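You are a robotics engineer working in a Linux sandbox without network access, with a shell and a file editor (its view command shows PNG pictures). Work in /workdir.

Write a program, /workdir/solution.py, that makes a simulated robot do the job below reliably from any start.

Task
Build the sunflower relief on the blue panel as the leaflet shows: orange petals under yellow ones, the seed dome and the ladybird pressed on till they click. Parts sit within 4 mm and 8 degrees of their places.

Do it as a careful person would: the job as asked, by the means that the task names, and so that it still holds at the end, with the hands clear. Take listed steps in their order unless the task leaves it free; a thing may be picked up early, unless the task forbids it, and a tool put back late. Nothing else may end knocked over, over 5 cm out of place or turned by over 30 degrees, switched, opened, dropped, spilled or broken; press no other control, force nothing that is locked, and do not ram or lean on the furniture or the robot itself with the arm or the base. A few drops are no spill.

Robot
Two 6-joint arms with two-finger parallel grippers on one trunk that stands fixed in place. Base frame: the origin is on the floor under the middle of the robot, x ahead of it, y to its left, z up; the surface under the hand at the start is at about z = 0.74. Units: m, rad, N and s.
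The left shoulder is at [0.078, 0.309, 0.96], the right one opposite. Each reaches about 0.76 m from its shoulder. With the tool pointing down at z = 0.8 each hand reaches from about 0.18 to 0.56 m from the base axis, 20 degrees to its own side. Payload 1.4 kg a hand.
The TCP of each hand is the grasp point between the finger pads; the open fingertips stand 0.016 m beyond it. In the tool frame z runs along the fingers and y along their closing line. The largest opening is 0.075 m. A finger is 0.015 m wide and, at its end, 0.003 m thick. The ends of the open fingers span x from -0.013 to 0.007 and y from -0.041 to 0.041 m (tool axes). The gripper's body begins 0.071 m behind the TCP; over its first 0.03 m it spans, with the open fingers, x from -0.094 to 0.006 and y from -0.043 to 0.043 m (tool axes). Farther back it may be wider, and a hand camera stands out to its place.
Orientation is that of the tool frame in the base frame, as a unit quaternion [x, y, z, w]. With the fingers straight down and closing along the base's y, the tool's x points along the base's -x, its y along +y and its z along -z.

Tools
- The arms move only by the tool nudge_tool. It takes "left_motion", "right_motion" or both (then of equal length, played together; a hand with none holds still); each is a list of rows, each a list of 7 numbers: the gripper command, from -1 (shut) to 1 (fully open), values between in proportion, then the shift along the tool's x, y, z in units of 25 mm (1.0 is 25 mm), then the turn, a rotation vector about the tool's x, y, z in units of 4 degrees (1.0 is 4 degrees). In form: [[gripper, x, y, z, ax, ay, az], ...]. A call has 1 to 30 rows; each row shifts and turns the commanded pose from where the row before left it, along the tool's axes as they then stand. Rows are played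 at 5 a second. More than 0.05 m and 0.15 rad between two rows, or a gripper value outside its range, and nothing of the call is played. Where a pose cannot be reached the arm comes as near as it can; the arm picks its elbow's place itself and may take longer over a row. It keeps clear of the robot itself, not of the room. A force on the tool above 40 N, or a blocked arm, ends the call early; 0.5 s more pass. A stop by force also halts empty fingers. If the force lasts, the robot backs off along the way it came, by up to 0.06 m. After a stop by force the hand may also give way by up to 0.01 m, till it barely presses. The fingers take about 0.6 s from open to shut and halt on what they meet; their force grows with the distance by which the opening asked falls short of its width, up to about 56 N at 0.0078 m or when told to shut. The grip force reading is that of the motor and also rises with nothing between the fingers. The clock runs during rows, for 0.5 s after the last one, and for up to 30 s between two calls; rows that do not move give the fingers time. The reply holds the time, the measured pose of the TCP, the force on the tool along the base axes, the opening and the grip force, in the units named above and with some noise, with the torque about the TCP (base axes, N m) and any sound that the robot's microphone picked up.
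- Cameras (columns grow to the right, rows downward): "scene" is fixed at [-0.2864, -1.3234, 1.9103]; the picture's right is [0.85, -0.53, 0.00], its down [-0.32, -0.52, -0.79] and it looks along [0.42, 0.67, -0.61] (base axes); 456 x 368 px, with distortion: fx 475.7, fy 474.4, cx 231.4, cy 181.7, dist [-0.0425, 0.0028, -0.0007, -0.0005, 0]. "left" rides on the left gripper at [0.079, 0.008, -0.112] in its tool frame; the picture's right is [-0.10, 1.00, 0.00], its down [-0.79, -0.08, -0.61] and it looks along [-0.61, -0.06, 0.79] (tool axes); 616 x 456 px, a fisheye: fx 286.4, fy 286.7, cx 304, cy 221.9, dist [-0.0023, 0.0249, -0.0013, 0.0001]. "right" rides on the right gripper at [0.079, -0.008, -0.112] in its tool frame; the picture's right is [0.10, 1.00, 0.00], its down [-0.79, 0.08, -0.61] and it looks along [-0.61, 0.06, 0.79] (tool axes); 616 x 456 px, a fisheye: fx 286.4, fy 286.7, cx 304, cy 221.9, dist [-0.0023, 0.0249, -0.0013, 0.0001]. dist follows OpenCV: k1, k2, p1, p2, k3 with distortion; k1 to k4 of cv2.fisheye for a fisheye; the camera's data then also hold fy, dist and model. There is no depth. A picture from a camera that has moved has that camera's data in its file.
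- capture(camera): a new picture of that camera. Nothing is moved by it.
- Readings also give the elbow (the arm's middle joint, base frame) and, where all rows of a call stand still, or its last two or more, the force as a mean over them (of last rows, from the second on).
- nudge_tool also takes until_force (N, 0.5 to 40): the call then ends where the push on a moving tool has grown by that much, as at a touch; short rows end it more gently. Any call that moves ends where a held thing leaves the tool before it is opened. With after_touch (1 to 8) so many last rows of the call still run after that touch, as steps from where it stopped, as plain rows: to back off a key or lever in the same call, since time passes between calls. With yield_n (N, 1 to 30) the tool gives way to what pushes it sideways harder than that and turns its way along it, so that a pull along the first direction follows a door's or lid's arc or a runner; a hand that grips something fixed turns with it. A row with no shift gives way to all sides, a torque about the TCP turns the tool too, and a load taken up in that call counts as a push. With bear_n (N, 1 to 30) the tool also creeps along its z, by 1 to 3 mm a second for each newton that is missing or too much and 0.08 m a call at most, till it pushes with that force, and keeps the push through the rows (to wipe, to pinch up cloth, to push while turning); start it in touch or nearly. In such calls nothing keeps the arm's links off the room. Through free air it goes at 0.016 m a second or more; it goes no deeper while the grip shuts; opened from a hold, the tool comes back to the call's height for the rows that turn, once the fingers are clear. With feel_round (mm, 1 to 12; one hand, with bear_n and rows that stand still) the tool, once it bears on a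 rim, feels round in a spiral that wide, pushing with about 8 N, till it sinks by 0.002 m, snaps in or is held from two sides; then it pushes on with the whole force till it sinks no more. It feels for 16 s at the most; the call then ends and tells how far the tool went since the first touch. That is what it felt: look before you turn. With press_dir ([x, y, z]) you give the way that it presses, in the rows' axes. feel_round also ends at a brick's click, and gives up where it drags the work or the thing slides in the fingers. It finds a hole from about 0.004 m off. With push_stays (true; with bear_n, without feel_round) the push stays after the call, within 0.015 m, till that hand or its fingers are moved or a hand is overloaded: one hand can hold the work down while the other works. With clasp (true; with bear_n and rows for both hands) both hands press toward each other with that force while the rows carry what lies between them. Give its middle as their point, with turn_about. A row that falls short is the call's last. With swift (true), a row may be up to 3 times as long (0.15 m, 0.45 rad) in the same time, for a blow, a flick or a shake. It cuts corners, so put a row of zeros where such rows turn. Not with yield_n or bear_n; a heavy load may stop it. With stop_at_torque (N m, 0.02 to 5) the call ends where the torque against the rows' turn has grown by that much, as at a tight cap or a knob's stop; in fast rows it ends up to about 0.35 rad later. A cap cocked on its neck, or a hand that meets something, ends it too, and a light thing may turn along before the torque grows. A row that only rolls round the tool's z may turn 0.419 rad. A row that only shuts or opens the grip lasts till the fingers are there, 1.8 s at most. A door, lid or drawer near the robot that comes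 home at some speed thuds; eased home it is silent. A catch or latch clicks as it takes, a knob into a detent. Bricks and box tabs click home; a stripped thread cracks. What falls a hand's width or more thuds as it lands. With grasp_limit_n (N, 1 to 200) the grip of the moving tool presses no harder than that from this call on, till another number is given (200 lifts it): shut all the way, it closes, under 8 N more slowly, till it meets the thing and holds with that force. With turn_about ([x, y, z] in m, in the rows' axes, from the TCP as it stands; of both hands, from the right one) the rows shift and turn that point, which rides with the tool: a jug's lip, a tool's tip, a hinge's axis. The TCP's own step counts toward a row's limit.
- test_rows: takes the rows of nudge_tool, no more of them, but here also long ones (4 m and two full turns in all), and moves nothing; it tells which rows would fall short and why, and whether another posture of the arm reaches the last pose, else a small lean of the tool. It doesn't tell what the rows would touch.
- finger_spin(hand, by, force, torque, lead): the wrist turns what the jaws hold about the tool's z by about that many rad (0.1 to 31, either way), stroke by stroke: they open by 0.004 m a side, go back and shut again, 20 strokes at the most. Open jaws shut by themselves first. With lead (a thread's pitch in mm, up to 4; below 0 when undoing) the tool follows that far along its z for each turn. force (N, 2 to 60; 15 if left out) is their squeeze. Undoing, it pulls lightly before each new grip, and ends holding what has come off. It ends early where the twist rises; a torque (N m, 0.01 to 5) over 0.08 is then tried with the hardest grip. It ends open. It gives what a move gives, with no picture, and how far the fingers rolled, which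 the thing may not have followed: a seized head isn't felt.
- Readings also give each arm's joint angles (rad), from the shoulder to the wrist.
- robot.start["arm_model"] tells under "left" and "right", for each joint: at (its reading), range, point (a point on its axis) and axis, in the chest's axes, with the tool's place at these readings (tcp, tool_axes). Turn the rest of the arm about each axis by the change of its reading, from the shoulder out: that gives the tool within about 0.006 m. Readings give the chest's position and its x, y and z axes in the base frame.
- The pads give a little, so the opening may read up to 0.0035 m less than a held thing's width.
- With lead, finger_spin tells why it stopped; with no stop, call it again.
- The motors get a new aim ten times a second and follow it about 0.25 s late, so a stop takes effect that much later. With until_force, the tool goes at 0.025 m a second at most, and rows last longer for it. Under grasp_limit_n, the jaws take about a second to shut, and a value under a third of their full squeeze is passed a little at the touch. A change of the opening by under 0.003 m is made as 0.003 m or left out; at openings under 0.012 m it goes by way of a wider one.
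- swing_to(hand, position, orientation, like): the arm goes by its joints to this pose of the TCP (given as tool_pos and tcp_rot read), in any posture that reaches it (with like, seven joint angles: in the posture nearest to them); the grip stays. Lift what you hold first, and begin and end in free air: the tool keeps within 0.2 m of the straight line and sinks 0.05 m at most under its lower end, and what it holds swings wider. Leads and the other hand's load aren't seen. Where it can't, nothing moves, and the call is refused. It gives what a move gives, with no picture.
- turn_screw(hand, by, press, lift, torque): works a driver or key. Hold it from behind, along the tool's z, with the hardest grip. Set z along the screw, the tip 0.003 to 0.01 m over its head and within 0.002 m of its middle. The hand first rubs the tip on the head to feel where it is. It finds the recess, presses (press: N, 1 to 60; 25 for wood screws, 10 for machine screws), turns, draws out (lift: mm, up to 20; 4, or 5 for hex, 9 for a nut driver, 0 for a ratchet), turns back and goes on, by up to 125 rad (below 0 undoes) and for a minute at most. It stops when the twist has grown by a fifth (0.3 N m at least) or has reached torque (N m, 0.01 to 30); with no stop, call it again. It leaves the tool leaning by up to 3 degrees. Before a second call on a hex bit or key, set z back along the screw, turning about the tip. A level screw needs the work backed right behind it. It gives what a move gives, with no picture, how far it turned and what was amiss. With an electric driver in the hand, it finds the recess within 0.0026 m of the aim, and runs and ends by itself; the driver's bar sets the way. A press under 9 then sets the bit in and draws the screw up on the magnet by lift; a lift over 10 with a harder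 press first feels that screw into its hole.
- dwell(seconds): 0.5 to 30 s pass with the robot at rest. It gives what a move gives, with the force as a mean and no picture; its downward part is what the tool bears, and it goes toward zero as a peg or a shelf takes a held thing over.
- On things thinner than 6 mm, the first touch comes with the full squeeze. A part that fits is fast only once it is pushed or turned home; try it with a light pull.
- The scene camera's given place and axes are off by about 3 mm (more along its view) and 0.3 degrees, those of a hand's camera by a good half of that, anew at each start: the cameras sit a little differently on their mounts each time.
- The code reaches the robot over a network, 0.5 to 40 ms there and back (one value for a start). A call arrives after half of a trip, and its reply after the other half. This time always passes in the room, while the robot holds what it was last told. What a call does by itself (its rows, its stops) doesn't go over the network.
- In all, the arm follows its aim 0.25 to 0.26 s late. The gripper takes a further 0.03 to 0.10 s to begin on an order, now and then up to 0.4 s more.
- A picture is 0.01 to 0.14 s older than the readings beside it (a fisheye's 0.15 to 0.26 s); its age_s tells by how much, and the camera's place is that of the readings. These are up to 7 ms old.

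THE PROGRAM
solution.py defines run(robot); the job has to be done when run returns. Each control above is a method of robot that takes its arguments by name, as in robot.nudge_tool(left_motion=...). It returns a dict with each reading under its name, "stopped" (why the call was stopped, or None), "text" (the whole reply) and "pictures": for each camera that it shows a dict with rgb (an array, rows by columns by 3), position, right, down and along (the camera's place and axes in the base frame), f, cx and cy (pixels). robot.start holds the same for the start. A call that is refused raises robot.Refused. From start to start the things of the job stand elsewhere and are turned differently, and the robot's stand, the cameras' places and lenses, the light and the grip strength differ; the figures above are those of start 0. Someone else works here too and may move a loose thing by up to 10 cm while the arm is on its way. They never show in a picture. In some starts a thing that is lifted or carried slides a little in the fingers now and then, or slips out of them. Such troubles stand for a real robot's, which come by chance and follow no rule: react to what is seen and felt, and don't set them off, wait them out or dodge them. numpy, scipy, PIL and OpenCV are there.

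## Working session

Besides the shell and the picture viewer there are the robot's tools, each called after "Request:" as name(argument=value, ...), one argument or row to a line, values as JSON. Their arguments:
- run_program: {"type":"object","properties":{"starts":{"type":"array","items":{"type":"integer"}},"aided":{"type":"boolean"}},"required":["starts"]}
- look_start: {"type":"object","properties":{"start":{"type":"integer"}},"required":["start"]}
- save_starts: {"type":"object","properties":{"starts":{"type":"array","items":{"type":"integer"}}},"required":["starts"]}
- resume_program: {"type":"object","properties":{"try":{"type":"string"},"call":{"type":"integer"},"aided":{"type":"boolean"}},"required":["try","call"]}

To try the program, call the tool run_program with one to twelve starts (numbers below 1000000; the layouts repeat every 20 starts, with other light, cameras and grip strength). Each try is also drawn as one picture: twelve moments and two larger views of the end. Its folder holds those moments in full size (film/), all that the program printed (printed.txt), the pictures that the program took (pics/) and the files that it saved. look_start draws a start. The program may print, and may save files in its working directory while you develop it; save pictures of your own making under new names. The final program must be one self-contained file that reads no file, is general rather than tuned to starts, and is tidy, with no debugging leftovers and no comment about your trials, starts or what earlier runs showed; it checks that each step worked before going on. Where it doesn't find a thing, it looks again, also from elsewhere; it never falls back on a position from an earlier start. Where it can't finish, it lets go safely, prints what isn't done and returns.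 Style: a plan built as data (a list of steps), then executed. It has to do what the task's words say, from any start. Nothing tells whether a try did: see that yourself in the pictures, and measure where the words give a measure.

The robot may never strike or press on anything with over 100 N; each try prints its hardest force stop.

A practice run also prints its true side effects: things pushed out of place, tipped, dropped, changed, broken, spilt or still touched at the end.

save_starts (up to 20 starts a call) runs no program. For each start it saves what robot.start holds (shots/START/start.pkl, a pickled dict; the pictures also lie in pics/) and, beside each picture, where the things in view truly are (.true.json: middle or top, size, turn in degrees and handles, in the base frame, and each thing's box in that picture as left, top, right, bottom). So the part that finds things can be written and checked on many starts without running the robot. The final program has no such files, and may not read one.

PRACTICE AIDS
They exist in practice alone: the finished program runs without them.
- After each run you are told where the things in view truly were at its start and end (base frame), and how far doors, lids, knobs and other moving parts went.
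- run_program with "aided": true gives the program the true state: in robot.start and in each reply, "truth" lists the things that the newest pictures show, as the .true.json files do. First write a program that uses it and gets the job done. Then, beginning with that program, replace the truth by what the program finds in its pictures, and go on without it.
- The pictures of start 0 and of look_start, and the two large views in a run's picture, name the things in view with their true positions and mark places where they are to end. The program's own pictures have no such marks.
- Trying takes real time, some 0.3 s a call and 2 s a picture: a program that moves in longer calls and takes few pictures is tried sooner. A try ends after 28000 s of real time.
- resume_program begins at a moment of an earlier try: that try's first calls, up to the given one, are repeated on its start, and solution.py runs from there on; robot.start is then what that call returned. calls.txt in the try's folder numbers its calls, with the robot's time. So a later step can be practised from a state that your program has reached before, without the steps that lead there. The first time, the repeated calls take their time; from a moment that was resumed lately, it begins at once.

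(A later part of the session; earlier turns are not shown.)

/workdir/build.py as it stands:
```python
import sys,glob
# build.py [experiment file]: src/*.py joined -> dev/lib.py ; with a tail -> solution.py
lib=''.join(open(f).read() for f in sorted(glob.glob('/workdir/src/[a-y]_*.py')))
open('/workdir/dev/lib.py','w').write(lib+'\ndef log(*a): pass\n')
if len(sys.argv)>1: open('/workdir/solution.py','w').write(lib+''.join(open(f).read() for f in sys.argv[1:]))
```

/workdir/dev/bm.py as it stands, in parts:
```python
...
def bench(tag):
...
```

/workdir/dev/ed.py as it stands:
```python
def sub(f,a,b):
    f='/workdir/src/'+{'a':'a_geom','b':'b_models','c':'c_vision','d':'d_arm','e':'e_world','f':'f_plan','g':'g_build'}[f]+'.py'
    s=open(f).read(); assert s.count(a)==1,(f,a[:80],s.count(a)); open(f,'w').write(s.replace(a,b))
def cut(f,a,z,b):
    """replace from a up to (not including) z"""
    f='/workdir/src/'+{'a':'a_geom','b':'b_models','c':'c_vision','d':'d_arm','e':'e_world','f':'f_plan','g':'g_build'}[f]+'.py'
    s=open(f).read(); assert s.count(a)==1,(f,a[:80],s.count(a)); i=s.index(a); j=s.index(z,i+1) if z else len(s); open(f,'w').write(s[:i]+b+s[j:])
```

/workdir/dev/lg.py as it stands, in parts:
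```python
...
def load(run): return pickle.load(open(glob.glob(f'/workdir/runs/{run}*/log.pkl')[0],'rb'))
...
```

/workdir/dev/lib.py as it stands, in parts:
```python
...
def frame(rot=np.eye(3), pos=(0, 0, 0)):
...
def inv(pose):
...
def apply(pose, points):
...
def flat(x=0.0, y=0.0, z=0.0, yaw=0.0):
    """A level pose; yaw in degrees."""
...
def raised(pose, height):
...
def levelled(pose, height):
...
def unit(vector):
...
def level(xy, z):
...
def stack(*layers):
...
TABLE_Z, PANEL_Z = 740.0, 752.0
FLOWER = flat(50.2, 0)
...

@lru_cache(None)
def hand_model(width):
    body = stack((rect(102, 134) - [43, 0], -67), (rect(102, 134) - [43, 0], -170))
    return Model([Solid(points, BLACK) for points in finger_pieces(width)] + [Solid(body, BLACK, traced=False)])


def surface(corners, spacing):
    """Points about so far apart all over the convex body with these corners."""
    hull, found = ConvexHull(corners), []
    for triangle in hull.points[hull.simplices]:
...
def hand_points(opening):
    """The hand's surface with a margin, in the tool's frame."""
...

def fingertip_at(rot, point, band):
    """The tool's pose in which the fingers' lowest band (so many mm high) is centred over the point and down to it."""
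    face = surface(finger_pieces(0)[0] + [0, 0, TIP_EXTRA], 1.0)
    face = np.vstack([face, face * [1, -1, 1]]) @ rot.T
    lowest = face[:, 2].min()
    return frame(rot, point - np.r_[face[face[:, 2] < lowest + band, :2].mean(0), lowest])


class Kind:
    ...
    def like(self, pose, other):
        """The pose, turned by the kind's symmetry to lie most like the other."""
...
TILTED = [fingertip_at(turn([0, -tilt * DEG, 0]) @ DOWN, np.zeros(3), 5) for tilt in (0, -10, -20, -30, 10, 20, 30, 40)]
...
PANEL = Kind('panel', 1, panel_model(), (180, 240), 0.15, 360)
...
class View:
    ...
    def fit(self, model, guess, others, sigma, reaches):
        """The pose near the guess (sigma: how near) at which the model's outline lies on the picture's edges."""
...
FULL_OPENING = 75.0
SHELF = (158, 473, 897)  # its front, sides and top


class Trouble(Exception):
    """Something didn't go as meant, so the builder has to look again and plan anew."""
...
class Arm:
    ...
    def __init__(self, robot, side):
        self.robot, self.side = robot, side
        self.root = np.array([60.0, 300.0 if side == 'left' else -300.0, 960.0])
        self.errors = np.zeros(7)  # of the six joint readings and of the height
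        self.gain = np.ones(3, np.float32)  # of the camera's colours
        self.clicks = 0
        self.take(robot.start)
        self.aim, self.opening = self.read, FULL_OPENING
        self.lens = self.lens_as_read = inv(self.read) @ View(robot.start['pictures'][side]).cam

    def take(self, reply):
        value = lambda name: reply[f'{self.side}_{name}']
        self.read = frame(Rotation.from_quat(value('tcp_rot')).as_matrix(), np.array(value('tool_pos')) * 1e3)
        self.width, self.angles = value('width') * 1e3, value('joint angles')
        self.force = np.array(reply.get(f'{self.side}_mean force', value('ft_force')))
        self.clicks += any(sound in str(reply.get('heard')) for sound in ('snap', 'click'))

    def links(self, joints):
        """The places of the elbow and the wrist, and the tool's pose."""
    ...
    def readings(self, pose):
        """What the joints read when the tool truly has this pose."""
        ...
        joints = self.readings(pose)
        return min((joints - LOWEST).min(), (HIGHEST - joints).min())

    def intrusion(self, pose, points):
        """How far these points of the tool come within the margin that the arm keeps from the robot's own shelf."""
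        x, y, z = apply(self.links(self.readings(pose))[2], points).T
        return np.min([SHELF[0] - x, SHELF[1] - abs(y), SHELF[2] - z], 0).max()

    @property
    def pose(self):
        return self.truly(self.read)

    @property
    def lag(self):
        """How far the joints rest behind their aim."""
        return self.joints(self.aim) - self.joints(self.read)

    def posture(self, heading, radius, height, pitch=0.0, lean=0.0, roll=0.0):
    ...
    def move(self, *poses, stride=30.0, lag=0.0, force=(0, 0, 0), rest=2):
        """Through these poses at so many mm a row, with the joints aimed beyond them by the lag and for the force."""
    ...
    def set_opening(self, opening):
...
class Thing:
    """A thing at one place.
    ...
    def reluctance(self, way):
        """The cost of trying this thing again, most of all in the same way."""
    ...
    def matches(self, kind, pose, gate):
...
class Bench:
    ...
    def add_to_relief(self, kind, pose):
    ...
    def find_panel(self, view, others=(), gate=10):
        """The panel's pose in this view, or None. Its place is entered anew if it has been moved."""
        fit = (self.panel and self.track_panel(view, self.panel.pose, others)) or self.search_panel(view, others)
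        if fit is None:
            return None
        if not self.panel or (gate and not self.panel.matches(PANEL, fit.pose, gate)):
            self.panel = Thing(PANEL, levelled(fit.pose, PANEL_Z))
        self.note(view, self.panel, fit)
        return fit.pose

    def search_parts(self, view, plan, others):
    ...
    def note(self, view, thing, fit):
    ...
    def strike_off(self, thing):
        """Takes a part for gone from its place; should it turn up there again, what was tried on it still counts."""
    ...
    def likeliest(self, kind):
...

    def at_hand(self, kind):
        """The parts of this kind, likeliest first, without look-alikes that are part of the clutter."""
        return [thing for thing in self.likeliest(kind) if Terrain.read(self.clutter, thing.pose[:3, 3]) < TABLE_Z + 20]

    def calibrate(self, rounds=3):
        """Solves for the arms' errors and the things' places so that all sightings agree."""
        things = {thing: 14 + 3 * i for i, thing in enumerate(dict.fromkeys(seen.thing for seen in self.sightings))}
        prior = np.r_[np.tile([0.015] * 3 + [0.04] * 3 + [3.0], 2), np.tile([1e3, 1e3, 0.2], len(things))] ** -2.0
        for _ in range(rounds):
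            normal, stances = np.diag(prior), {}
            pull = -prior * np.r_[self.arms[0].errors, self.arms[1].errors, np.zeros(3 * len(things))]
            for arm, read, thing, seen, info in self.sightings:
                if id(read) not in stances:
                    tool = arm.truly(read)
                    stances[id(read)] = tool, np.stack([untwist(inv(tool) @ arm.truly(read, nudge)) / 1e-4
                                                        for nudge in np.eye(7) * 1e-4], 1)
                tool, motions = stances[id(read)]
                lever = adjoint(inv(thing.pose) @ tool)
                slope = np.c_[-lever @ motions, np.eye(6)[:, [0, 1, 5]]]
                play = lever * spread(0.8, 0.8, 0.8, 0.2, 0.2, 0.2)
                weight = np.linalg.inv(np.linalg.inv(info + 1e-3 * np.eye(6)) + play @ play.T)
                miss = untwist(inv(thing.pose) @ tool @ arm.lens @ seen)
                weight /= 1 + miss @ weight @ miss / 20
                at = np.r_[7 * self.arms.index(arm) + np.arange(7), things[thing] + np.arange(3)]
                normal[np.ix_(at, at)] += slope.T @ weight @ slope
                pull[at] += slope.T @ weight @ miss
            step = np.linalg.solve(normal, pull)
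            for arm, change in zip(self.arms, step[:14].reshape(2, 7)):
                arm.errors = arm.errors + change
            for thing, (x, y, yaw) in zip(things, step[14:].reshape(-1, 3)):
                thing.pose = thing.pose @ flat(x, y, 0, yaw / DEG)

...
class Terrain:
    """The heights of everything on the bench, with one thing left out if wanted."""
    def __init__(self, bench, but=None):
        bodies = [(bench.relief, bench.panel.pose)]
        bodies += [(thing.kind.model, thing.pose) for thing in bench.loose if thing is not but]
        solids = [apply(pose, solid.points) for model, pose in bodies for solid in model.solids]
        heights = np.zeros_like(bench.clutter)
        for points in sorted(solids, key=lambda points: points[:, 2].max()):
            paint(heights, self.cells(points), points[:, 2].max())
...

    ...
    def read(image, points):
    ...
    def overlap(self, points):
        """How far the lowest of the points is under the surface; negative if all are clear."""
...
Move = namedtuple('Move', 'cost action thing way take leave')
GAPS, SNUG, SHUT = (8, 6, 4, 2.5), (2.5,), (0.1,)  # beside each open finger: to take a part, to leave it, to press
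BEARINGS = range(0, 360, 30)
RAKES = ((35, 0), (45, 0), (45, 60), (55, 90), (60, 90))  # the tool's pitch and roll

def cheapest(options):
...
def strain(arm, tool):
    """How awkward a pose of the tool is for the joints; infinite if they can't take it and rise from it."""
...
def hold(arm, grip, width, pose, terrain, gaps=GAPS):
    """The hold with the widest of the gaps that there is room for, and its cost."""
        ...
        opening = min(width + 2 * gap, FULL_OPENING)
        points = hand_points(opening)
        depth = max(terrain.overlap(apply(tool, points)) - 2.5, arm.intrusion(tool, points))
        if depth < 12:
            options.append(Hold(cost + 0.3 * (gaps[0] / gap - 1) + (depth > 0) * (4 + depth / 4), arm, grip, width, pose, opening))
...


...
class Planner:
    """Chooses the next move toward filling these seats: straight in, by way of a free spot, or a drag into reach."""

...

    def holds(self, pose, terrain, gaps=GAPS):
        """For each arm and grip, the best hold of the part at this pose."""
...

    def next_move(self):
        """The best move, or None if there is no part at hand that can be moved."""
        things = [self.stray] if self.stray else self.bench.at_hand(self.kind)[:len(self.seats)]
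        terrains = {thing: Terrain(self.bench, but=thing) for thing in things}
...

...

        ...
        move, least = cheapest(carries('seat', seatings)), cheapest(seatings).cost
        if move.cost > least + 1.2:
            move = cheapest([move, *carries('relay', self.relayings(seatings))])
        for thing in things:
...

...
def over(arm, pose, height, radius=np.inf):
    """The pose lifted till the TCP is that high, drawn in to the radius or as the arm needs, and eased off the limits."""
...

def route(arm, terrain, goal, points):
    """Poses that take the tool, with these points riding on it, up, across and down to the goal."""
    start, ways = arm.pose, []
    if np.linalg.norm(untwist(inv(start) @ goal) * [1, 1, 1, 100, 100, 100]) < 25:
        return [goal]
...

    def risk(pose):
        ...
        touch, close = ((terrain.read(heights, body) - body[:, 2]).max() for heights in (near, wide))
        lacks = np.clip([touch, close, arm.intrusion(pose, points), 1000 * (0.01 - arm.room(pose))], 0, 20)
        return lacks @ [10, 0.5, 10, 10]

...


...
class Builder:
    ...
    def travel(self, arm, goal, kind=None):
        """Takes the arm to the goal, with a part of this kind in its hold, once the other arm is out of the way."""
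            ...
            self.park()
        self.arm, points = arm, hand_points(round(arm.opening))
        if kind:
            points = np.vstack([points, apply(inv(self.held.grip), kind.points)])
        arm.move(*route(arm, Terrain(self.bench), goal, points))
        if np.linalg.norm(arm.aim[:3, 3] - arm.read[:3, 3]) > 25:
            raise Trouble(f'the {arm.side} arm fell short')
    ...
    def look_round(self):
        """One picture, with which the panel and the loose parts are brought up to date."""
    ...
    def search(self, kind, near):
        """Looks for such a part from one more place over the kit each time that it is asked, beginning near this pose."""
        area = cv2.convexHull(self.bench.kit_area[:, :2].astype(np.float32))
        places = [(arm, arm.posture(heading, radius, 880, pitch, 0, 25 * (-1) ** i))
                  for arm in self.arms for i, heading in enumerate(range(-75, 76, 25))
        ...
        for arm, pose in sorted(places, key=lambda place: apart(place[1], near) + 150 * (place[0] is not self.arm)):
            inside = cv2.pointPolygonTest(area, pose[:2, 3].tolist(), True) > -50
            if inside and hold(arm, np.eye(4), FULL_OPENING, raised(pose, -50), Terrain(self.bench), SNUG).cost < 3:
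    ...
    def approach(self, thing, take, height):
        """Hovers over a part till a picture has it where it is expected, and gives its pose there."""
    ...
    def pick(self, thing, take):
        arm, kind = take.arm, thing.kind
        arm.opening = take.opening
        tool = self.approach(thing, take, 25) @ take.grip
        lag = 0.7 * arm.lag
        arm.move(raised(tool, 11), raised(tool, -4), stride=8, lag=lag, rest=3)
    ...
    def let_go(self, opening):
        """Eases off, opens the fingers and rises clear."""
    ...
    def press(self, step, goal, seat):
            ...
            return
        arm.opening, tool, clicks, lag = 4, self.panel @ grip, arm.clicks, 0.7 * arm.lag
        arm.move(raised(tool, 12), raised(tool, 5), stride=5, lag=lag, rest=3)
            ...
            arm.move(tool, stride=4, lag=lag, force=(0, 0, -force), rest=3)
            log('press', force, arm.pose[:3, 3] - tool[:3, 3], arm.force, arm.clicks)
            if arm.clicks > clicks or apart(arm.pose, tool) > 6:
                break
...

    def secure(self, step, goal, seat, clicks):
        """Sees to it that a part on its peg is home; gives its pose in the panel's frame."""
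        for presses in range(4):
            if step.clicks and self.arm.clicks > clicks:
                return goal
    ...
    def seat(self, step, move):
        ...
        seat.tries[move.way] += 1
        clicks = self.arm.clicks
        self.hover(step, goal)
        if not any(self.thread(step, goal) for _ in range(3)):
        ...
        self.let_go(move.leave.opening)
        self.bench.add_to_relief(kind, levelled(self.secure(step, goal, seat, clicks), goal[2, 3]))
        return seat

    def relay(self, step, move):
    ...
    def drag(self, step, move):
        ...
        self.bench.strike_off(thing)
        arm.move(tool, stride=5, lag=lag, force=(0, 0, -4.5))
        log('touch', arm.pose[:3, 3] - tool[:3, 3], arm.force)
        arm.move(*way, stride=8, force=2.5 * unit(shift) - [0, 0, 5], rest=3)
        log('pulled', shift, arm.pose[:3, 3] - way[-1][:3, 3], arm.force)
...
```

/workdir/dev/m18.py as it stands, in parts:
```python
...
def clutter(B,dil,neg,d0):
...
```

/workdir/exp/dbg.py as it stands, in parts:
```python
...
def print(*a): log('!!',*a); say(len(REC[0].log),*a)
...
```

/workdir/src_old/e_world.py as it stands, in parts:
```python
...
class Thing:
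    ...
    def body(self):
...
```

```bash
cd /workdir/dev && cat > sw3.py <<'E'
from ds import *
from scipy.optimize import least_squares
from collections import Counter
A=pickle.load(open('../runs/022_start16/sweep.pkl','rb'))
def pack(A): return np.array([a[2] for a in A]),np.array([1 if a[0]=='right' else -1 for a in A]),np.array([a[1] for a in A],float)
B=pack([a for a in A if 'body' in a[3]]); Fr=pack([a for a in A if a[3]=='free'])
def gap(par,T,sg,w,NF):
    box=par[:4]; S=par[4:].reshape(-1,4); n=len(S)
    C=np.broadcast_to(S[:,:3],(len(T),n,3)).copy(); C[:,0,1]*=sg; C[:,1:1+NF,1]+=w[:,None]/2
    C=np.concatenate([C,C[:,1:]*[1,-1,1]],1); R=np.r_[S[:,3],S[1:,3]]
    p=np.einsum('nij,nkj->nki',T[:,:3,:3],C)+T[:,None,:3,3]
    d=np.stack([p[...,0]-box[0],abs(p[...,1])-box[1],np.maximum(p[...,2]-box[2],box[3]-p[...,2])],-1)
    g=np.linalg.norm(d.clip(0),axis=-1)+d.max(-1).clip(None,0)-R
    a=g.argmin(1); return g.min(1),np.where(a>=n,a-n+1,a)
if __name__=='__main__':
  print(Counter(a[3] for a in A))
  best=None; rng=np.random.default_rng(int(sys.argv[1])); NF,K=int(sys.argv[2]),int(sys.argv[3])
  def rnd(j): return [rng.uniform(-90,10),rng.uniform(0,20),rng.uniform(-70,10),rng.uniform(10,30)] if j<=NF else [rng.uniform(-90,10),rng.uniform(0,40),rng.uniform(-170,-60),rng.uniform(15,40)]
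  for it in range(60):
    p0=np.r_[150,425,856,795,85,-9,-125,28,np.ravel([rnd(j) for j in range(1,1+NF+K)])]
    if best is not None and it>3:
        p0=best.x+rng.normal(0,1,len(p0)); c=np.bincount(gap(best.x,*B,NF)[1],minlength=1+NF+K)[1:]; j=1+rng.choice(NF+K,p=(1/(c+5))/(1/(c+5)).sum()); p0[4+4*j:8+4*j]=rnd(j)
    r=least_squares(lambda q:np.r_[gap(q,*B,NF)[0],gap(q,*Fr,NF)[0].clip(None,0),(q-p0)*.01],p0,loss='cauchy',f_scale=1.5,max_nfev=40)
    if best is None or r.cost<best.cost: best=r
  g,a=gap(best.x,*B,NF); print(best.cost,best.x[:4]); print(np.c_[best.x[4:].reshape(-1,4),np.bincount(a,minlength=1+NF+K)]); print(np.percentile(g,[0,1,5,25,50,75,95,99,100]))
  for j in np.flatnonzero(g>6): print(g[j].round(),a[j],B[2][j],B[0][j][:3,3],B[0][j][:3,0],B[0][j][:3,2])
  pickle.dump(best.x,open(f'/tmp/sph{sys.argv[1]}.pkl','wb'))
E
export OMP_NUM_THREADS=1 OPENBLAS_NUM_THREADS=1; (python sw3.py 0 4 2 > /tmp/o1 & python sw3.py 1 6 4 > /tmp/o2; wait); cat /tmp/o1 /tmp/o2
```

```text
Counter({"the arm would meet the robot's body": 577, 'free': 203})
573.1332851013143 [151.62 426.53 854.08 800.41]
[[  88.17   -9.27 -123.99   23.11  113.  ]
 [ -44.44    0.03  -55.37   36.75   46.  ]
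 [  -4.39   -0.     -1.87   24.06  100.  ]
 [ -83.99   13.77  -60.84   23.18   67.  ]
 [  -2.12   11.98  -53.14   24.07  162.  ]
 [  -5.69   23.86  -71.23   25.52   51.  ]
 [ -76.13   27.13  -84.05   26.29   38.  ]]
[-8.45 -7.26 -3.83 -1.    0.11  1.14  5.17 20.09 45.24]
17.0 4 75.0 [ 195.5  -259.08  799.58] [-0.99 -0.12  0.07] [-0.04 -0.23 -0.97]
14.0 2 75.0 [ 215.5  -173.85  866.59] [-0.54 -0.74 -0.4 ] [ 0.37  0.22 -0.9 ]
7.0 1 75.0 [ 244.   -420.03  745.05] [0.5  0.75 0.44] [ 0.24  0.36 -0.9 ]
7.0 1 75.0 [218.5  -39.34 840.53] [ 0.62  0.78 -0.01] [-0.01 -0.01 -1.  ]
13.0 2 75.0 [ 208.5  -321.39  885.78] [0.57 0.73 0.38] [ 0.37  0.18 -0.91]
30.0 2 75.0 [ 196.   -285.69  884.07] [-0.95  0.28 -0.16] [ 0.1  -0.22 -0.97]
8.0 2 75.0 [ 207.   -295.33  875.76] [0.59 0.73 0.35] [ 0.21  0.28 -0.94]
15.0 2 75.0 [193.5  416.61 881.09] [-0.67 -0.72 -0.15] [ 0.1   0.11 -0.99]
20.0 2 75.0 [150.   380.24 890.57] [-0.7   0.68 -0.23] [ 0.06 -0.27 -0.96]
14.0 6 75.0 [ 271.5  -208.96  756.48] [ 0.36 -0.76  0.55] [ 0.42 -0.39 -0.82]
11.0 0 75.0 [ 209.   -413.32  811.95] [-0.9   0.09 -0.42] [ 0.41 -0.04 -0.91]
28.0 2 40.0 [ 188.5  -310.38  898.98] [-0.65 -0.59 -0.48] [ 0.51  0.13 -0.85]
12.0 2 40.0 [170.5  342.89 889.26] [ 0.62 -0.75  0.22] [ 0.15 -0.16 -0.98]
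19.0 0 40.0 [ 226.5  -280.27  824.05] [-0.8   0.41 -0.45] [ 0.4 -0.2 -0.9]
21.0 2 40.0 [ 210.  -401.9  844.1] [-0.61  0.78 -0.12] [ 0.16 -0.02 -0.99]
30.0 2 40.0 [ 212.   -201.64  882.22] [-0.49 -0.75 -0.44] [ 0.37  0.27 -0.89]
7.0 2 40.0 [172.5  306.92 882.68] [-0.3  -0.95 -0.09] [ 0.03  0.09 -1.  ]
8.0 1 40.0 [198.   -68.83 825.61] [ 0.74  0.39 -0.55] [-0.38 -0.43 -0.82]
6.0 2 40.0 [ 182.5  -397.91  830.95] [-0.94 -0.21 -0.27] [ 0.27  0.06 -0.96]
13.0 6 40.0 [297.5  125.19 746.2 ] [ 0.87 -0.18  0.47] [ 0.46 -0.09 -0.88]
13.0 2 0.0 [ 185.5  -182.45  848.11] [-0.69 -0.7  -0.18] [-0.04  0.29 -0.96]
45.0 4 0.0 [224.5  343.81 820.53] [-0.91 -0.42 -0.07] [ 0.06  0.03 -1.  ]
10.0 2 0.0 [ 176.   -290.18  870.99] [-0.75  0.51 -0.43] [ 0.35 -0.24 -0.9 ]
10.0 1 0.0 [134.   512.27 816.41] [-0.59  0.61  0.53] [-0.36  0.38 -0.85]
6.0 5 0.0 [ 232.5  -434.31  776.92] [0.5  0.67 0.54] [ 0.48  0.31 -0.82]
27.0 2 0.0 [ 198.5  -411.07  861.38] [-0.83  0.52 -0.21] [ 0.25 -0.   -0.97]
7.0 4 0.0 [ 204.   -227.67  822.83] [-0.61 -0.63 -0.49] [ 0.34  0.35 -0.87]
Counter({"the arm would meet the robot's body": 577, 'free': 203})
454.2624051595693 [153.58 427.73 853.5  797.64]
[[  88.6    -9.29 -123.33   21.07  112.  ]
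 [   0.5    11.48  -36.77   16.44   70.  ]
 [ -44.05    5.57    8.45    0.66   13.  ]
 [   0.41    0.      0.62   17.16   74.  ]
 [ -43.46    0.    -54.7    34.77   42.  ]
 [ -84.46   14.16  -59.79   20.75   66.  ]
 [   1.28   17.93  -57.27   16.07  107.  ]
 [ -58.97   13.05 -151.34   21.52    2.  ]
 [ -29.61   16.42  -71.34   30.85    8.  ]
 [  -1.56   27.51  -70.36   18.88   46.  ]
 [ -79.8    30.51  -80.09   20.86   37.  ]]
[-7.96 -4.77 -2.76 -0.79  0.04  1.    4.88 20.58 47.04]
19.0 6 75.0 [ 195.5  -259.08  799.58] [-0.99 -0.12  0.07] [-0.04 -0.23 -0.97]
7.0 6 75.0 [ 142.5  -445.56  752.67] [0.01 0.99 0.17] [ 0.24  0.16 -0.96]
17.0 3 75.0 [ 215.5  -173.85  866.59] [-0.54 -0.74 -0.4 ] [ 0.37  0.22 -0.9 ]
7.0 0 75.0 [ 246.   -216.11  814.38] [-0.87 -0.11 -0.47] [ 0.47  0.06 -0.88]
31.0 3 75.0 [ 196.   -285.69  884.07] [-0.95  0.28 -0.16] [ 0.1  -0.22 -0.97]
16.0 3 75.0 [193.5  416.61 881.09] [-0.67 -0.72 -0.15] [ 0.1   0.11 -0.99]
21.0 3 75.0 [150.   380.24 890.57] [-0.7   0.68 -0.23] [ 0.06 -0.27 -0.96]
13.0 0 75.0 [ 209.   -413.32  811.95] [-0.9   0.09 -0.42] [ 0.41 -0.04 -0.91]
6.0 5 75.0 [ 241.5  -405.58  796.73] [ 0.61  0.79 -0.02] [-0.19  0.12 -0.98]
30.0 3 40.0 [ 188.5  -310.38  898.98] [-0.65 -0.59 -0.48] [ 0.51  0.13 -0.85]
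17.0 2 40.0 [170.5  342.89 889.26] [ 0.62 -0.75  0.22] [ 0.15 -0.16 -0.98]
20.0 0 40.0 [ 226.5  -280.27  824.05] [-0.8   0.41 -0.45] [ 0.4 -0.2 -0.9]
18.0 1 40.0 [ 210.  -401.9  844.1] [-0.61  0.78 -0.12] [ 0.16 -0.02 -0.99]
32.0 3 40.0 [ 212.   -201.64  882.22] [-0.49 -0.75 -0.44] [ 0.37  0.27 -0.89]
11.0 3 40.0 [172.5  306.92 882.68] [-0.3  -0.95 -0.09] [ 0.03  0.09 -1.  ]
6.0 9 40.0 [ 162.5  -469.5   787.39] [-0.72  0.67 -0.18] [ 0.09 -0.17 -0.98]
14.0 3 0.0 [ 185.5  -182.45  848.11] [-0.69 -0.7  -0.18] [-0.04  0.29 -0.96]
47.0 1 0.0 [224.5  343.81 820.53] [-0.91 -0.42 -0.07] [ 0.06  0.03 -1.  ]
11.0 3 0.0 [ 176.   -290.18  870.99] [-0.75  0.51 -0.43] [ 0.35 -0.24 -0.9 ]
8.0 9 0.0 [ 232.5  -434.31  776.92] [0.5  0.67 0.54] [ 0.48  0.31 -0.82]
28.0 3 0.0 [ 198.5  -411.07  861.38] [-0.83  0.52 -0.21] [ 0.25 -0.   -0.97]
9.0 6 0.0 [ 204.   -227.67  822.83] [-0.61 -0.63 -0.49] [ 0.34  0.35 -0.87]
```

```bash
cd /workdir/dev && cat > sw4.py <<'E'
from sw3 import *
from lg import load
par=pickle.load(open('/tmp/sph1.pkl','rb'))
for run,calls in (('020_start16',(88,150,173,244,357,419,867,873,885)),('020_start8',(340,347,412,433))):
    st,log=load(run)
    for i in calls:
        n,k,r=log[i]; side='left' if 'left_motion' in k else 'right'
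        T=frame(Rotation.from_quat(r[side+'_tcp_rot']).as_matrix(),np.array(r[side+'_tool_pos'])*1e3); w=r[side+'_width']*1e3
        g=gap(par,np.array([raised(T,d) for d in (20,0,-20,-40)]),np.full(4,1 if side=='right' else -1),np.full(4,w),6)
        rows=np.array(k[side+'_motion'])
        print(i,side,T[:3,3],T[:3,0],T[:3,2],w,g[0].round(),g[1],'\n',rows[-5:-2,1:4].ravel()*25)
E
python sw4.py
```

```text
88 right [ 206.9 -346.5  852.1] [-0.76  0.64 -0.05] [-0.02 -0.11 -0.99] 49.8 [25. 20. 19. 14.] [3 3 1 1] 
 [ 3.09 -8.23  2.19  3.57 -7.9   2.2   4.02 -7.52  2.2 ]
150 left [ 206.3 -189.9  809.3] [ 0.03  0.76 -0.65] [-0.09 -0.65 -0.76] 40.599999999999994 [8. 4. 2. 1.] [1 6 4 4] 
 [ 0.67 -0.17  3.88  1.98  0.1   2.18  1.98  0.1   2.18]
173 left [ 205.  -188.2  806.5] [ 0.04  0.76 -0.65] [-0.1  -0.64 -0.76] 40.599999999999994 [7. 3. 1. 0.] [1 6 4 4] 
 [ 1.   -0.36  3.83  1.98  0.15  2.21  1.98  0.15  2.21]
244 left [ 205.3 -192.1  804. ] [ 0.06  0.85 -0.53] [-0.09 -0.52 -0.85] 40.800000000000004 [ 7.  3. -1. -2.] [1 6 4 5] 
 [ 1.36 -0.19  4.05  1.59  0.14  2.55  1.59  0.14  2.55]
357 left [ 205.4 -193.7  806.4] [ 0.06  0.98 -0.2 ] [-0.04 -0.2  -0.98] 40.599999999999994 [ 7. -0. -4. -6.] [1 4 4 5] 
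 [-0.07 -0.14  3.9   0.62  0.11  2.94  0.62  0.11  2.94]
419 left [ 209.2 -193.   781.2] [ 0.04  0.85 -0.53] [-0.11 -0.52 -0.84] 40.599999999999994 [8. 5. 5. 4.] [6 4 5 5] 
 [0. 0. 0.]
867 right [220.1  29.2 821.6] [-0.2  -0.98 -0.06] [ 0.03  0.06 -1.  ] 46.6 [23. 15.  9.  8.] [1 1 6 6] 
 [-9.63 29.64  3.9   1.13  0.33 21.21  1.13  0.33 21.21]
873 right [221.8  29.4 817.7] [-0.19 -0.98  0.11] [-0.   -0.11 -0.99] 46.6 [23. 18. 12. 12.] [1 1 6 6] 
 [-0.43 -0.12  0.63 -2.5   0.44 20.67 -2.5   0.44 20.67]
885 right [222.6  33.9 813.8] [-0.19 -0.94  0.27] [-0.03 -0.27 -0.96] 46.6 [22. 17. 14. 14.] [1 6 6 6] 
 [-0.35  0.23  0.81 -6.    0.55 19.8  -6.    0.55 19.8 ]
340 right [229.2  56.2 815.1] [-0.15 -0.93 -0.33] [ 0.07  0.33 -0.94] 47.0 [25. 18. 15. 15.] [1 6 6 6] 
 [-10.63  29.61   7.18   6.73   0.21  19.58   6.73   0.21  19.58]
347 right [227.   53.6 818.3] [-0.13 -0.87 -0.48] [ 0.08  0.47 -0.88] 47.0 [23. 15. 11. 11.] [1 6 6 6] 
 [ 0.3   0.62  0.24 10.13  0.13 18.31 10.13  0.13 18.31]
412 right [227.3  58.3 820.5] [-0.14 -0.81 -0.56] [ 0.09  0.56 -0.83] 47.0 [23. 15. 11. 11.] [1 6 6 6] 
 [ 9.01  0.04 11.14  9.01  0.04 11.14  9.01  0.04 11.14]
433 right [228.5  64.6 800.9] [-0.14 -0.99  0.  ] [ 0.02 -0.01 -1.  ] 47.0 [23. 17. 17. 17.] [1 6 6 6] 
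 [-0.35  0.16 -0.05 -0.37  0.37 21.26 -0.37  0.37 21.26]
```

```bash
cd /workdir/dev && cat > sw5.py <<'E'
from sw3 import *
par=pickle.load(open('/tmp/sph1.pkl','rb')); g,a=gap(par,*B,6)
for name,S in (('b',B),('free',Fr)):
  T,sg,w=S; cam=np.einsum('nij,nj->ni',T[:,:3,:3],np.c_[88+0*sg,-9*sg,-124+0*sg])+T[:,:3,3]
  d=np.hypot(cam[:,0]-60,cam[:,1]+300*sg); g=gap(par,*S,6)[0]
  for j in np.argsort(d)[:30 if name=='b' else 10]: print(name,round(g[j]),round(d[j]),cam[j].round(),end=' | ')
  print()
E
python sw5.py
```

```text
b 1 63 [  93. -354.  911.] | b -1 63 [ 105. -255.  909.] | b 9 64 [ 115. -333.  888.] | b 3 67 [ 109. -346.  895.] | b 0 68 [125. 319. 884.] | b 31 68 [  97. -243.  992.] | b 0 69 [ 129. -303.  884.] | b 3 70 [ 127. -321.  910.] | b 32 70 [ 130. -307.  955.] | b 16 71 [115. 345. 990.] | b 1 71 [ 130. -312.  946.] | b 5 73 [ 108. -355.  896.] | b 19 73 [ 114. -250.  928.] | b -5 74 [ 78. 371. 919.] | b 17 74 [ 129. -272.  944.] | b 47 74 [133. 311. 938.] | b 1 77 [ 137. -295.  911.] | b 11 77 [  61. -223.  945.] | b 7 78 [ 112. -242.  882.] | b 14 78 [ 137. -286.  949.] | b 18 78 [ 130. -335.  955.] | b 28 79 [  90. -373.  961.] | b 2 84 [144. 300. 949.] | b 20 84 [ 103. -227.  896.] | b 30 86 [  73. -385.  964.] | b -6 86 [ 146. -305.  876.] | b 4 87 [ 107. -227.  889.] | b -2 88 [  81. -386.  957.] | b -3 90 [ 111. -373.  933.] | b 7 90 [ 104. -378.  884.] | 
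free 5 57 [ 117.  303. 1040.] | free 9 76 [  59. -376. 1012.] | free 7 91 [ 149. -284.  924.] | free 2 93 [ 125. -367.  906.] | free 21 97 [ 146. -345. 1016.] | free 26 98 [  69. -397.  907.] | free 9 100 [ 135. -367.  885.] | free 41 103 [ 108. -391.  916.] | free 47 104 [  98.  397. 1011.] | free 17 106 [150. 356. 905.] | 
```

```bash
cd /workdir/dev && python - <<'E'
from ed import *
sub('b','''def fingertip_at(''','''@lru_cache(None)
def hand_balls(opening):
    """The balls (middle and radius) that the arm keeps clear of the robot's own body, in the tool's frame."""
    finger = np.array([(0, 0, 0, 17), (0, 11.5, -37, 17), (1, 18, -57, 16), (-43, 0, -55, 35), (-84, 14, -60, 21)])
    half = np.vstack([finger + [0, opening / 2, 0, 0], (-2, 28, -70, 19), (-80, 31, -80, 21), (88, 4, -124, 26)])
    return np.vstack([half, half * [1, -1, 1, 1]])


def fingertip_at(''')
sub('d',"SHELF = (158, 473, 897)  # its front, sides and top\n",
"SHELF_MIDDLE, SHELF_HALF, ROOT_RADIUS = np.array([0, 0, 825.5]), np.array([154, 428, 28]), 60  # the robot's own body\n")
cut('d','    def intrusion(','    @property\n    def pose','''    def intrusion(self, pose, balls):
        """How far these balls, which ride on the tool, come within the margin that the arm keeps from the robot's body."""
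        middles = apply(self.links(self.readings(pose))[2], balls[:, :3])
        beyond = abs(middles - SHELF_MIDDLE) - SHELF_HALF
        to_shelf = np.linalg.norm(beyond.clip(0), axis=1) + beyond.max(1).clip(None, 0)
        to_root = np.linalg.norm((middles - self.root)[:, :2], axis=1) - ROOT_RADIUS
        return (balls[:, 3] + 4 - np.minimum(to_shelf, to_root)).max()

''')
sub('d',"        self.clicks = 0\n","        self.clicked = False\n")
sub('d',"self.clicks += any(","self.clicked |= any(")
sub('f',"""        points = hand_points(opening)
        depth = max(terrain.overlap(apply(tool, points)) - 2.5, arm.intrusion(tool, points))
""","""        depth = terrain.overlap(apply(tool, hand_points(opening))) - 2.5
        if tool[0, 3] < 340:
            depth = max(depth, *(arm.intrusion(raised(tool, height), hand_balls(opening)) for height in (0, 30)))
""")
sub('f','''def route(arm, terrain, goal, points):
    """Poses that take the tool, with these points riding on it, up, across and down to the goal."""
    start, ways = arm.pose, []
''','''def route(arm, terrain, goal, load):
    """Poses that take the tool, with a load made of these points, up, across and down to the goal."""
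    start, ways, opening = arm.pose, [], round(arm.opening)
    points, balls = np.vstack([hand_points(opening), load]), np.vstack([hand_balls(opening), level(load, 15)])
''')
sub('f',"arm.intrusion(pose, points), 1000","arm.intrusion(pose, balls), 1000")
sub('e',"""        bodies = [(bench.relief, bench.panel.pose)]
""","""        bodies = [] if but is bench.panel else [(bench.relief, bench.panel.pose)]
""")
sub('f','''    def next_move(self):
        """The best move, or None if there is no part at hand that can be moved."""
''','''    def shifts(self):
        """Ways to draw the panel along by its middle pin, if it lies so that none of the seats is easy to get at."""
        panel, around = self.bench.panel, Terrain(self.bench, but=self.bench.panel)
        ease = lambda pose: min(cheapest(self.holds(pose @ seat.pose, around, SNUG)).cost for seat in self.seats)
        if ease(panel.pose) < 3:
            return
        take = cheapest(hold(arm, PIN_GRIP @ flat(yaw=yaw) @ tilted, PIN_WIDTH, panel.pose, self.terrain)
                        for arm, yaw, tilted in product(self.bench.arms, BEARINGS, TILTED))
        under = lambda pose: (Terrain.read(around.heights, apply(pose, PANEL.underside[::7])) - TABLE_Z).clip(0)
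        for bearing, length in product(range(0, 360, 45), (25, 40)):
            pose = flat(*apply(flat(yaw=bearing), [length, 0, 0])) @ panel.pose
            bumps = max(0, under(pose).sum() - under(panel.pose).sum()) / 150
            cost = take.cost + strain(take.arm, pose @ take.grip) + ease(pose) + bumps + length / 50
            yield Move(cost + panel.reluctance(0), 'shift', panel, 0, take, take._replace(pose=pose))

    def next_move(self):
        """The best move, or None if there is no part at hand that can be moved."""
        for seat in self.seats if self.stray else ():
            goal = self.bench.panel.pose @ seat.pose
            if self.stray.matches(self.kind, goal, 4) and not seat.tries['confirm']:
                leave = cheapest(self.holds(self.kind.like(goal, self.stray.pose), self.terrain, SNUG))._replace(seat=seat)
                return Move(0, 'confirm', self.stray, 0, leave, leave)
''')
sub('f',"""        if move.cost > least + 1.2:
""","""        shift = min(self.shifts(), key=lambda shift: shift.cost, default=None) if least > 3 else None
        if shift and shift.cost < min(least, 12):
            return shift
        if move.cost > least + 1.2:
""")
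sub('f',"RAKES = (","PIN_GRIP, PIN_WIDTH = FLOWER @ flat(z=22), 10.1\nRAKES = (")
sub('f',"""'s next move toward filling these seats: straight in""".replace("'s next","Chooses the next"),"Chooses the next move toward filling these seats: straight in")
sub('g','''        self.arm, points = arm, hand_points(round(arm.opening))
        if kind:
            points = np.vstack([points, apply(inv(self.held.grip), kind.points)])
        arm.move(*route(arm, Terrain(self.bench), goal, points))
''','''        self.arm, load = arm, apply(inv(self.held.grip), kind.points) if kind else np.empty((0, 3))
        if arm.width > arm.opening + 3 and not kind:
            arm.set_opening(arm.opening)
        arm.move(*route(arm, Terrain(self.bench), goal, load))
''')
sub('g',"""        arm.opening = take.opening
        tool = self.approach(thing, take, 25) @ take.grip
""","""        arm.opening, self.arms[0].clicked, self.arms[1].clicked = take.opening, False, False
        tool = self.approach(thing, take, 25) @ take.grip
""")
sub('g',"arm.opening, tool, clicks, lag = 4, self.panel @ grip, arm.clicks, 0.7 * arm.lag","arm.opening, tool, lag = 4, self.panel @ grip, 0.7 * arm.lag")
sub('g',"arm.force, arm.clicks)","arm.force, arm.clicked)")
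sub('g',"if arm.clicks > clicks or apart","if arm.clicked or apart")
sub('g',"def secure(self, step, goal, seat, clicks):","def secure(self, step, goal, seat):")
sub('g',"if step.clicks and self.arm.clicks > clicks:","if step.clicks and any(arm.clicked for arm in self.arms):")
sub('g',"        clicks = self.arm.clicks\n","")
sub('g',"""self.secure(step, goal, seat, clicks), goal[2, 3]))
        return seat
""","""self.secure(step, goal, seat), goal[2, 3]))
        return seat

    def confirm(self, step, move):
        \"\"\"Deals with a part that proves to be on its seat already.\"\"\"
        leave, goal = move.leave, inv(self.bench.panel.pose) @ move.leave.pose
        leave.seat.tries['confirm'] += 1
        leave.arm.opening, self.panel = FULL_OPENING, self.bench.panel.pose
        self.travel(leave.arm, over(leave.arm, leave.pose @ leave.grip, goal[2, 3] + PANEL_Z + 60))
        self.bench.strike_off(move.thing)
        self.bench.add_to_relief(step.kind, levelled(self.secure(step, goal, leave.seat), goal[2, 3]))
        return leave.seat

    def shift(self, step, move):
        arm, take, panel = move.take.arm, move.take, move.thing
        arm.opening = take.opening
        self.travel(arm, raised(take.pose @ take.grip, 28))
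        self.look_round()
        if self.panel is None or self.bench.panel is not panel:
            raise Trouble('the panel is not where it was seen')
        tool, shift, lag = self.panel @ take.grip, move.leave.pose[:3, 3] - take.pose[:3, 3], 0.7 * arm.lag
        arm.move(raised(tool, 14), tool, stride=7, lag=lag, rest=3)
        arm.set_opening(take.width - 5)
        if abs(arm.width + 1 - take.width) > 3:
            raise Trouble("the fingers missed the panel's pin")
        arm.move(frame(pos=shift) @ tool, stride=4, lag=arm.lag, force=3 * unit(shift), rest=3)
        log('shifted', shift, arm.pose[:3, 3] - tool[:3, 3], arm.force)
        self.bench.panel = Thing(PANEL, levelled(arm.pose @ inv(take.grip), PANEL_Z))
        self.bench.panel.tries = panel.tries
        self.let_go(take.opening)
        self.look_round()
""")
sub('g',"force=(0, 0, -4.5))","force=(0, 0, -4))")
sub('g',"force=2.5 * unit(shift) - [0, 0, 5], rest=3)","force=2 * unit(shift) - [0, 0, 4.3], rest=3)")
E
cd .. && python build.py && cd dev && cat p1.py && cat m8.py | head -30
```

```text
from sv import *
import lib
for s in sys.argv[1:]:
    t=time.time(); B=bench(s); out=[]
    seen = Counter(x.thing for x in B.sightings)
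    B.accounted = [B.panel, *(thing for kind in PARTS for thing in B.likeliest(kind)[:kind.count] if seen[thing] > 1)]
    B.kit_area = np.vstack([apply(B.panel.pose, PANEL.points), *(thing.pose[:3, 3] for thing in B.accounted)])
    B.map_clutter(); im=mapimg(B)
    for step in PLAN:
        kind=step.kind; seats=[Thing(kind,p) for p in step.seats]; out.append('\n  '+kind.name[:6]+':')
        for n in range(16):
            if not seats: break
            m=Planner(B,kind,seats).next_move()
            if m is None: out.append(f'NONE({len(B.at_hand(kind))})'); break
            tilt=round(np.arcsin(-m.take.grip[2,0])/DEG)
            if m.action!='seat' or m.cost>1.5: out.append(f'{m.action[0]}{m.take.arm.side[0].upper()}{tilt}[{m.take.cost:.1f}+{m.leave.cost:.1f}]')
            B.loose.remove(m.thing)
            if m.action=='seat': seats.remove(m.leave.seat); B.add_to_relief(kind,m.leave.seat.pose)
            else:
                th=Thing(kind,m.leave.pose); th.evidence=999; B.loose.append(th)
                c=lambda P:tuple((np.array([759-130,499-70])-Terrain.cells(P[:3,3])[::-1]).round().astype(int).tolist()); cv2.arrowedLine(im,c(m.take.pose),c(m.leave.pose),(255,255,255) if m.action=='relay' else (0,0,255),1,tipLength=.05)
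                if m.action=='drag': out.append(f'{m.take.pose[:2,3].round()}>{m.leave.pose[:2,3].round()}')
    print(s,f'{time.time()-t:.0f}s',' '.join(out).replace('\n  ','| '),flush=True)
    cv2.putText(im,s,(5,25),0,.9,(0,255,255),2); cv2.imwrite(f'/tmp/map{s}.png',im)
from ds import *
import glob
K={k.name:k for k in PARTS+(PANEL,)}
def path(s): return glob.glob(f'../runs/01[12]_start{s}/log.pkl')[0]
def truth(st):
    return [({'green leaf':'leaf','flower stem':'stem','blue relief panel':'panel'}.get(t['name'],t['name']),tpose(t)) for t in st]
if __name__=='__main__':
  for s in map(int,sys.argv[1:]):
    t=time.time(); robot,arms,B,views=surveyed(path(s)); B.study(views)
    T=truth(robot.start['truth']); P=[p for n,p in T if n=='panel'][0]; M=P@inv(B.panel.pose)
    n=lambda t:sum(x.thing is t for x in B.sightings); out=[]
    for th in B.loose:
        c=[p for nm,p in T if nm==th.kind.name and apart(p,M@th.pose)<12]
        if not c or n(th)<2 or (th.kind.slot and abs(yaw_of(inv(c[0])@M@th.pose))>10): out.append(f"{th.kind.name}{'*' if c else ''}@{th.pose[0,3]:.0f},{th.pose[1,3]:.0f}x{n(th)}"+(f" yaw{yaw_of(inv(c[0])@M@th.pose):.0f}" if c else ''))
    miss=[(nm,p[:2,3].round()) for nm,p in T if nm!='panel' and not any(th.kind.name==nm and apart(p,M@th.pose)<12 for th in B.loose)]
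    print(s,f'{time.time()-t:.0f}s',n(B.panel),(B.panel.pose[:2,3]-P[:2,3]).round(),[round(a.errors[6]) for a in arms],out,'MISS',miss,flush=True)
    pickle.dump([dict(rgb=v.rgb.astype(np.float16),cam=v.cam,tool=v.tool,width=v.width,focal=v.focal,centre=v.centre,dist=v.dist,free=v.free) for v in views]+[[(t.kind.name,t.pose,n(t)) for t in [B.panel]+B.loose]],open(f'/tmp/st_{s}.pkl','wb'))
```

```bash
cd /workdir/dev && python - <<'E'
from ed import *
sub('e',"""            self.panel = Thing(PANEL, levelled(fit.pose, PANEL_Z))
        self.note(view, self.panel, fit)
        return fit.pose
""","""            self.enter_panel(fit.pose)
        self.note(view, self.panel, fit)
        return fit.pose

    def enter_panel(self, pose):
        self.panel, before = Thing(PANEL, levelled(pose, PANEL_Z)), self.panel
        self.panel.tries = before.tries if before else self.panel.tries
""")
sub('g',"""        self.bench.panel = Thing(PANEL, levelled(arm.pose @ inv(take.grip), PANEL_Z))
        self.bench.panel.tries = panel.tries
""","""        self.bench.enter_panel(arm.pose @ inv(take.grip))
""")
E
cd .. && python build.py && cd dev && export OMP_NUM_THREADS=1 OPENBLAS_NUM_THREADS=1; (python m8.py 0 1 2 3 4 5 6 7 8 9 > /tmp/o1 & python m8.py 10 11 12 13 14 15 16 17 18 19 > /tmp/o2; wait); cat /tmp/o1 /tmp/o2
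```

```text
0 10s 13 [-9.  1.] [-8, -1] ['yellow petal@641,130x5', 'seed dome@541,-485x4', 'ladybird@687,-378x2', 'orange petal@412,322x2', 'yellow petal@651,534x1'] MISS []
1 11s 13 [-7. -9.] [-8, 3] ['seed ring@435,-445x7', 'stem@509,439x2', 'ladybird@530,-453x5', 'seed dome@242,-514x2', 'orange petal@328,317x1', 'yellow petal@756,-227x1'] MISS []
2 10s 13 [-4.  3.] [-8, -1] ['seed ring@480,-309x9', 'seed dome@472,-396x8', 'ladybird@453,-449x7', 'yellow petal@594,601x1'] MISS []
3 9s 10 [ -4. -12.] [-7, 0] ['seed ring@394,-345x9', 'seed dome@639,-353x6', 'ladybird@464,-408x5', 'orange petal@507,675x1', 'orange petal@764,-137x1', 'yellow petal@564,641x1'] MISS [('yellow petal', array([272., 357.]))]
4 13s 12 [10. 10.] [-5, 2] ['seed dome@510,-503x6', 'seed ring@610,-487x5', 'yellow petal@653,451x2', 'ladybird@627,-420x2', 'yellow petal@663,379x1', 'yellow petal@674,423x1'] MISS []
5 9s 12 [-1.  6.] [-6, -1] ['seed ring@616,-488x5', 'seed dome@413,-527x5', 'ladybird@514,-460x5', 'stem@434,383x1', 'seed dome@315,351x1'] MISS []
6 9s 12 [-14.  -8.] [-10, 0] ['seed ring@419,-384x7', 'seed dome@333,-417x6', 'ladybird@492,-505x5', 'leaf@570,-430x1', 'orange petal@780,-205x1'] MISS [('leaf', array([ 605., -413.]))]
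7 10s 12 [-14.  -2.] [-10, -1] ['seed dome@454,-285x12', 'seed ring@541,-281x9', 'ladybird@374,-433x7', 'yellow petal@530,594x2'] MISS []
8 9s 11 [  3. -10.] [-6, 0] ['seed ring@388,-314x9', 'seed dome@466,-281x11', 'ladybird@414,-413x5'] MISS []
9 9s 13 [5. 9.] [-4, 0] ['seed ring@524,-301x8', 'seed dome@582,-386x5', 'ladybird@265,-395x4', 'yellow petal@519,605x1'] MISS []
10 11s 12 [ 1. 10.] [-6, 2] ['seed ring@472,-401x6', 'seed dome@452,-500x4', 'ladybird@342,-405x4'] MISS [('orange petal', array([214., 153.]))]
11 11s 13 [-15. -11.] [-10, 1] ['seed ring@587,-305x9', 'seed dome@507,-351x10', 'ladybird@680,-380x3', 'yellow petal@604,579x1'] MISS []
12 10s 12 [-2.  6.] [-9, 0] ['seed ring@532,-412x6', 'seed dome@320,-427x5', 'ladybird@473,-565x2', 'yellow petal@692,-326x1'] MISS []
13 10s 12 [-4. -1.] [-8, 2] ['seed ring@509,-508x5', 'ladybird@402,-376x7', 'seed dome@282,-482x3'] MISS []
14 12s 12 [-12.   8.] [-11, -5] ['seed ring@497,-459x6', 'seed dome@480,-573x5', 'ladybird@596,-508x4'] MISS []
15 10s 10 [-10.   4.] [-6, -5] ['seed ring@397,-365x7', 'seed dome@523,-288x7', 'ladybird@350,-268x7', 'yellow petal@518,662x2', 'yellow petal@684,-328x1', 'seed dome@307,414x1', 'orange petal@706,-203x1'] MISS []
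16 10s 12 [-17.  -6.] [-10, 1] ['seed ring@539,-339x6', 'seed dome@233,-406x3', 'ladybird@424,-554x4'] MISS []
17 11s 13 [-6. -1.] [-8, 1] ['seed ring@517,-369x6', 'ladybird@443,-387x7', 'seed dome@668,-406x2', 'yellow petal@658,485x1'] MISS []
18 10s 12 [-10.  -0.] [-10, 0] ['seed ring@448,-345x10', 'seed dome@466,-477x6', 'ladybird@522,-485x5', 'yellow petal*@295,184x1 yaw-1'] MISS []
19 9s 12 [-7.  2.] [-7, -2] ['seed ring@425,-474x7', 'seed dome@545,-395x5', 'ladybird@518,-481x4', 'stem@441,409x1'] MISS []
```

```bash
cd /workdir/dev && python - <<'E'
from ed import *
cut('e','    def at_hand(','    def calibrate(','''    def beyond_kit(self, pose):
        """How far the pose is outside the area over which the kit is laid out."""
        return -cv2.pointPolygonTest(cv2.convexHull(self.kit_area[:, :2].astype(np.float32)), pose[:2, 3].tolist(), True)

    def at_hand(self, kind):
        """The parts of this kind, likeliest first, without look-alikes that are part of the clutter."""
        things = [thing for thing in self.likeliest(kind) if Terrain.read(self.clutter, thing.pose[:3, 3]) < TABLE_Z + 20]
        return sorted(things, key=lambda thing: not thing.astray and self.beyond_kit(thing.pose) > 40)

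''')
sub('g',"        area = cv2.convexHull(self.bench.kit_area[:, :2].astype(np.float32))\n","")
sub('g',"inside = cv2.pointPolygonTest(area, pose[:2, 3].tolist(), True) > -50","inside = self.bench.beyond_kit(pose) < 50")
s=open('p1.py').read()
s=s.replace("            B.loose.remove(m.thing)\n","            if m.action=='shift': out.append(f'SHIFT{(m.leave.pose-m.take.pose)[:2,3].round()}'); B.enter_panel(m.leave.pose); B.panel.tries[0]+=1; continue\n            B.loose.remove(m.thing)\n")
open('p1.py','w').write(s)
E
cd .. && python build.py && cd dev && rm /tmp/B_*; export OMP_NUM_THREADS=1 OPENBLAS_NUM_THREADS=1; (python p1.py 020_start16 020_start8 020_start4 > /tmp/o1 2>&1 & python p1.py 020_start10 020_start13 020_start0 > /tmp/o2 2>&1; wait); cat /tmp/o1 /tmp/o2
```

```text
020_start16 48s | stem: | leaf: sR0[0.0+0.0] SHIFT[18. 18.] | orange: rL0[0.1+1.5] rR-10[0.1+1.6] | yellow: rL-10[0.1+1.1] rL30[0.2+1.3] dR0[0.0+0.1] [360. -96.]>[395. -76.] dL45[0.7+0.4] [662.  10.]>[576.  60.] | seed r: | seed d: | ladybi:
020_start8 37s | stem: | leaf: | orange: rL0[0.0+1.2] rL0[0.0+1.2] sR30[0.7+0.9] rL30[0.2+1.6] sL40[0.3+1.7] | yellow: dL45[0.4+0.1] [439. 274.]>[474. 254.] rL0[0.0+1.1] | seed r: | seed d: | ladybi:
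020_start4 73s | stem: | leaf: | orange: sR30[0.7+0.9] rR40[0.3+2.2] dL35[0.3+0.3] [589. 128.]>[502.  78.] dR0[1.9+8.7] [740. -35.]>[671.   5.] dR45[1.9+0.7] [671.   5.]>[631. -64.] rR40[0.6+2.3] | yellow: rL40[0.4+1.5] dL0[1.2+8.5] [747. 150.]>[713. 130.] NONE(1) | seed r: | seed d: | ladybi:
020_start10 43s | stem: | leaf: | orange: rL0[0.1+1.3] rL-10[0.1+1.6] rL-20[0.2+1.7] rL40[0.5+2.4] | yellow: rL0[0.1+1.1] dL0[0.0+0.2] [517. 215.]>[477. 146.] rL0[0.0+1.1] | seed r: | seed d: | ladybi:
020_start13 41s | stem: | leaf: | orange: rL0[0.0+1.3] rR0[0.0+1.4] rR-10[0.1+1.5] | yellow: rL0[0.1+1.1] rL-10[0.2+1.2] dL20[0.2+0.2] [564. 212.]>[524. 142.] rL10[0.1+1.2] | seed r: | seed d: | ladybi:
020_start0 77s | stem: | leaf: | orange: rL40[0.3+1.8] rL40[0.7+1.9] dL20[0.1+0.2] [551. 211.]>[516. 191.] rL10[0.1+1.6] dL45[0.5+0.4] [660.  24.]>[620. -45.] sR40[0.3+1.7] dL0[1.7+7.0] [748. 116.]>[679. 156.] dL45[0.3+3.6] [679. 156.]>[559. 156.] rL-10[0.3+2.3] | yellow: rL0[0.0+1.1] rL30[0.2+1.4] dL35[0.3+0.4] [641. 129.]>[521. 129.] rL10[0.1+1.7] | seed r: rR40[0.3+1.4] | seed d: | ladybi: rR40[0.4+1.3]
```

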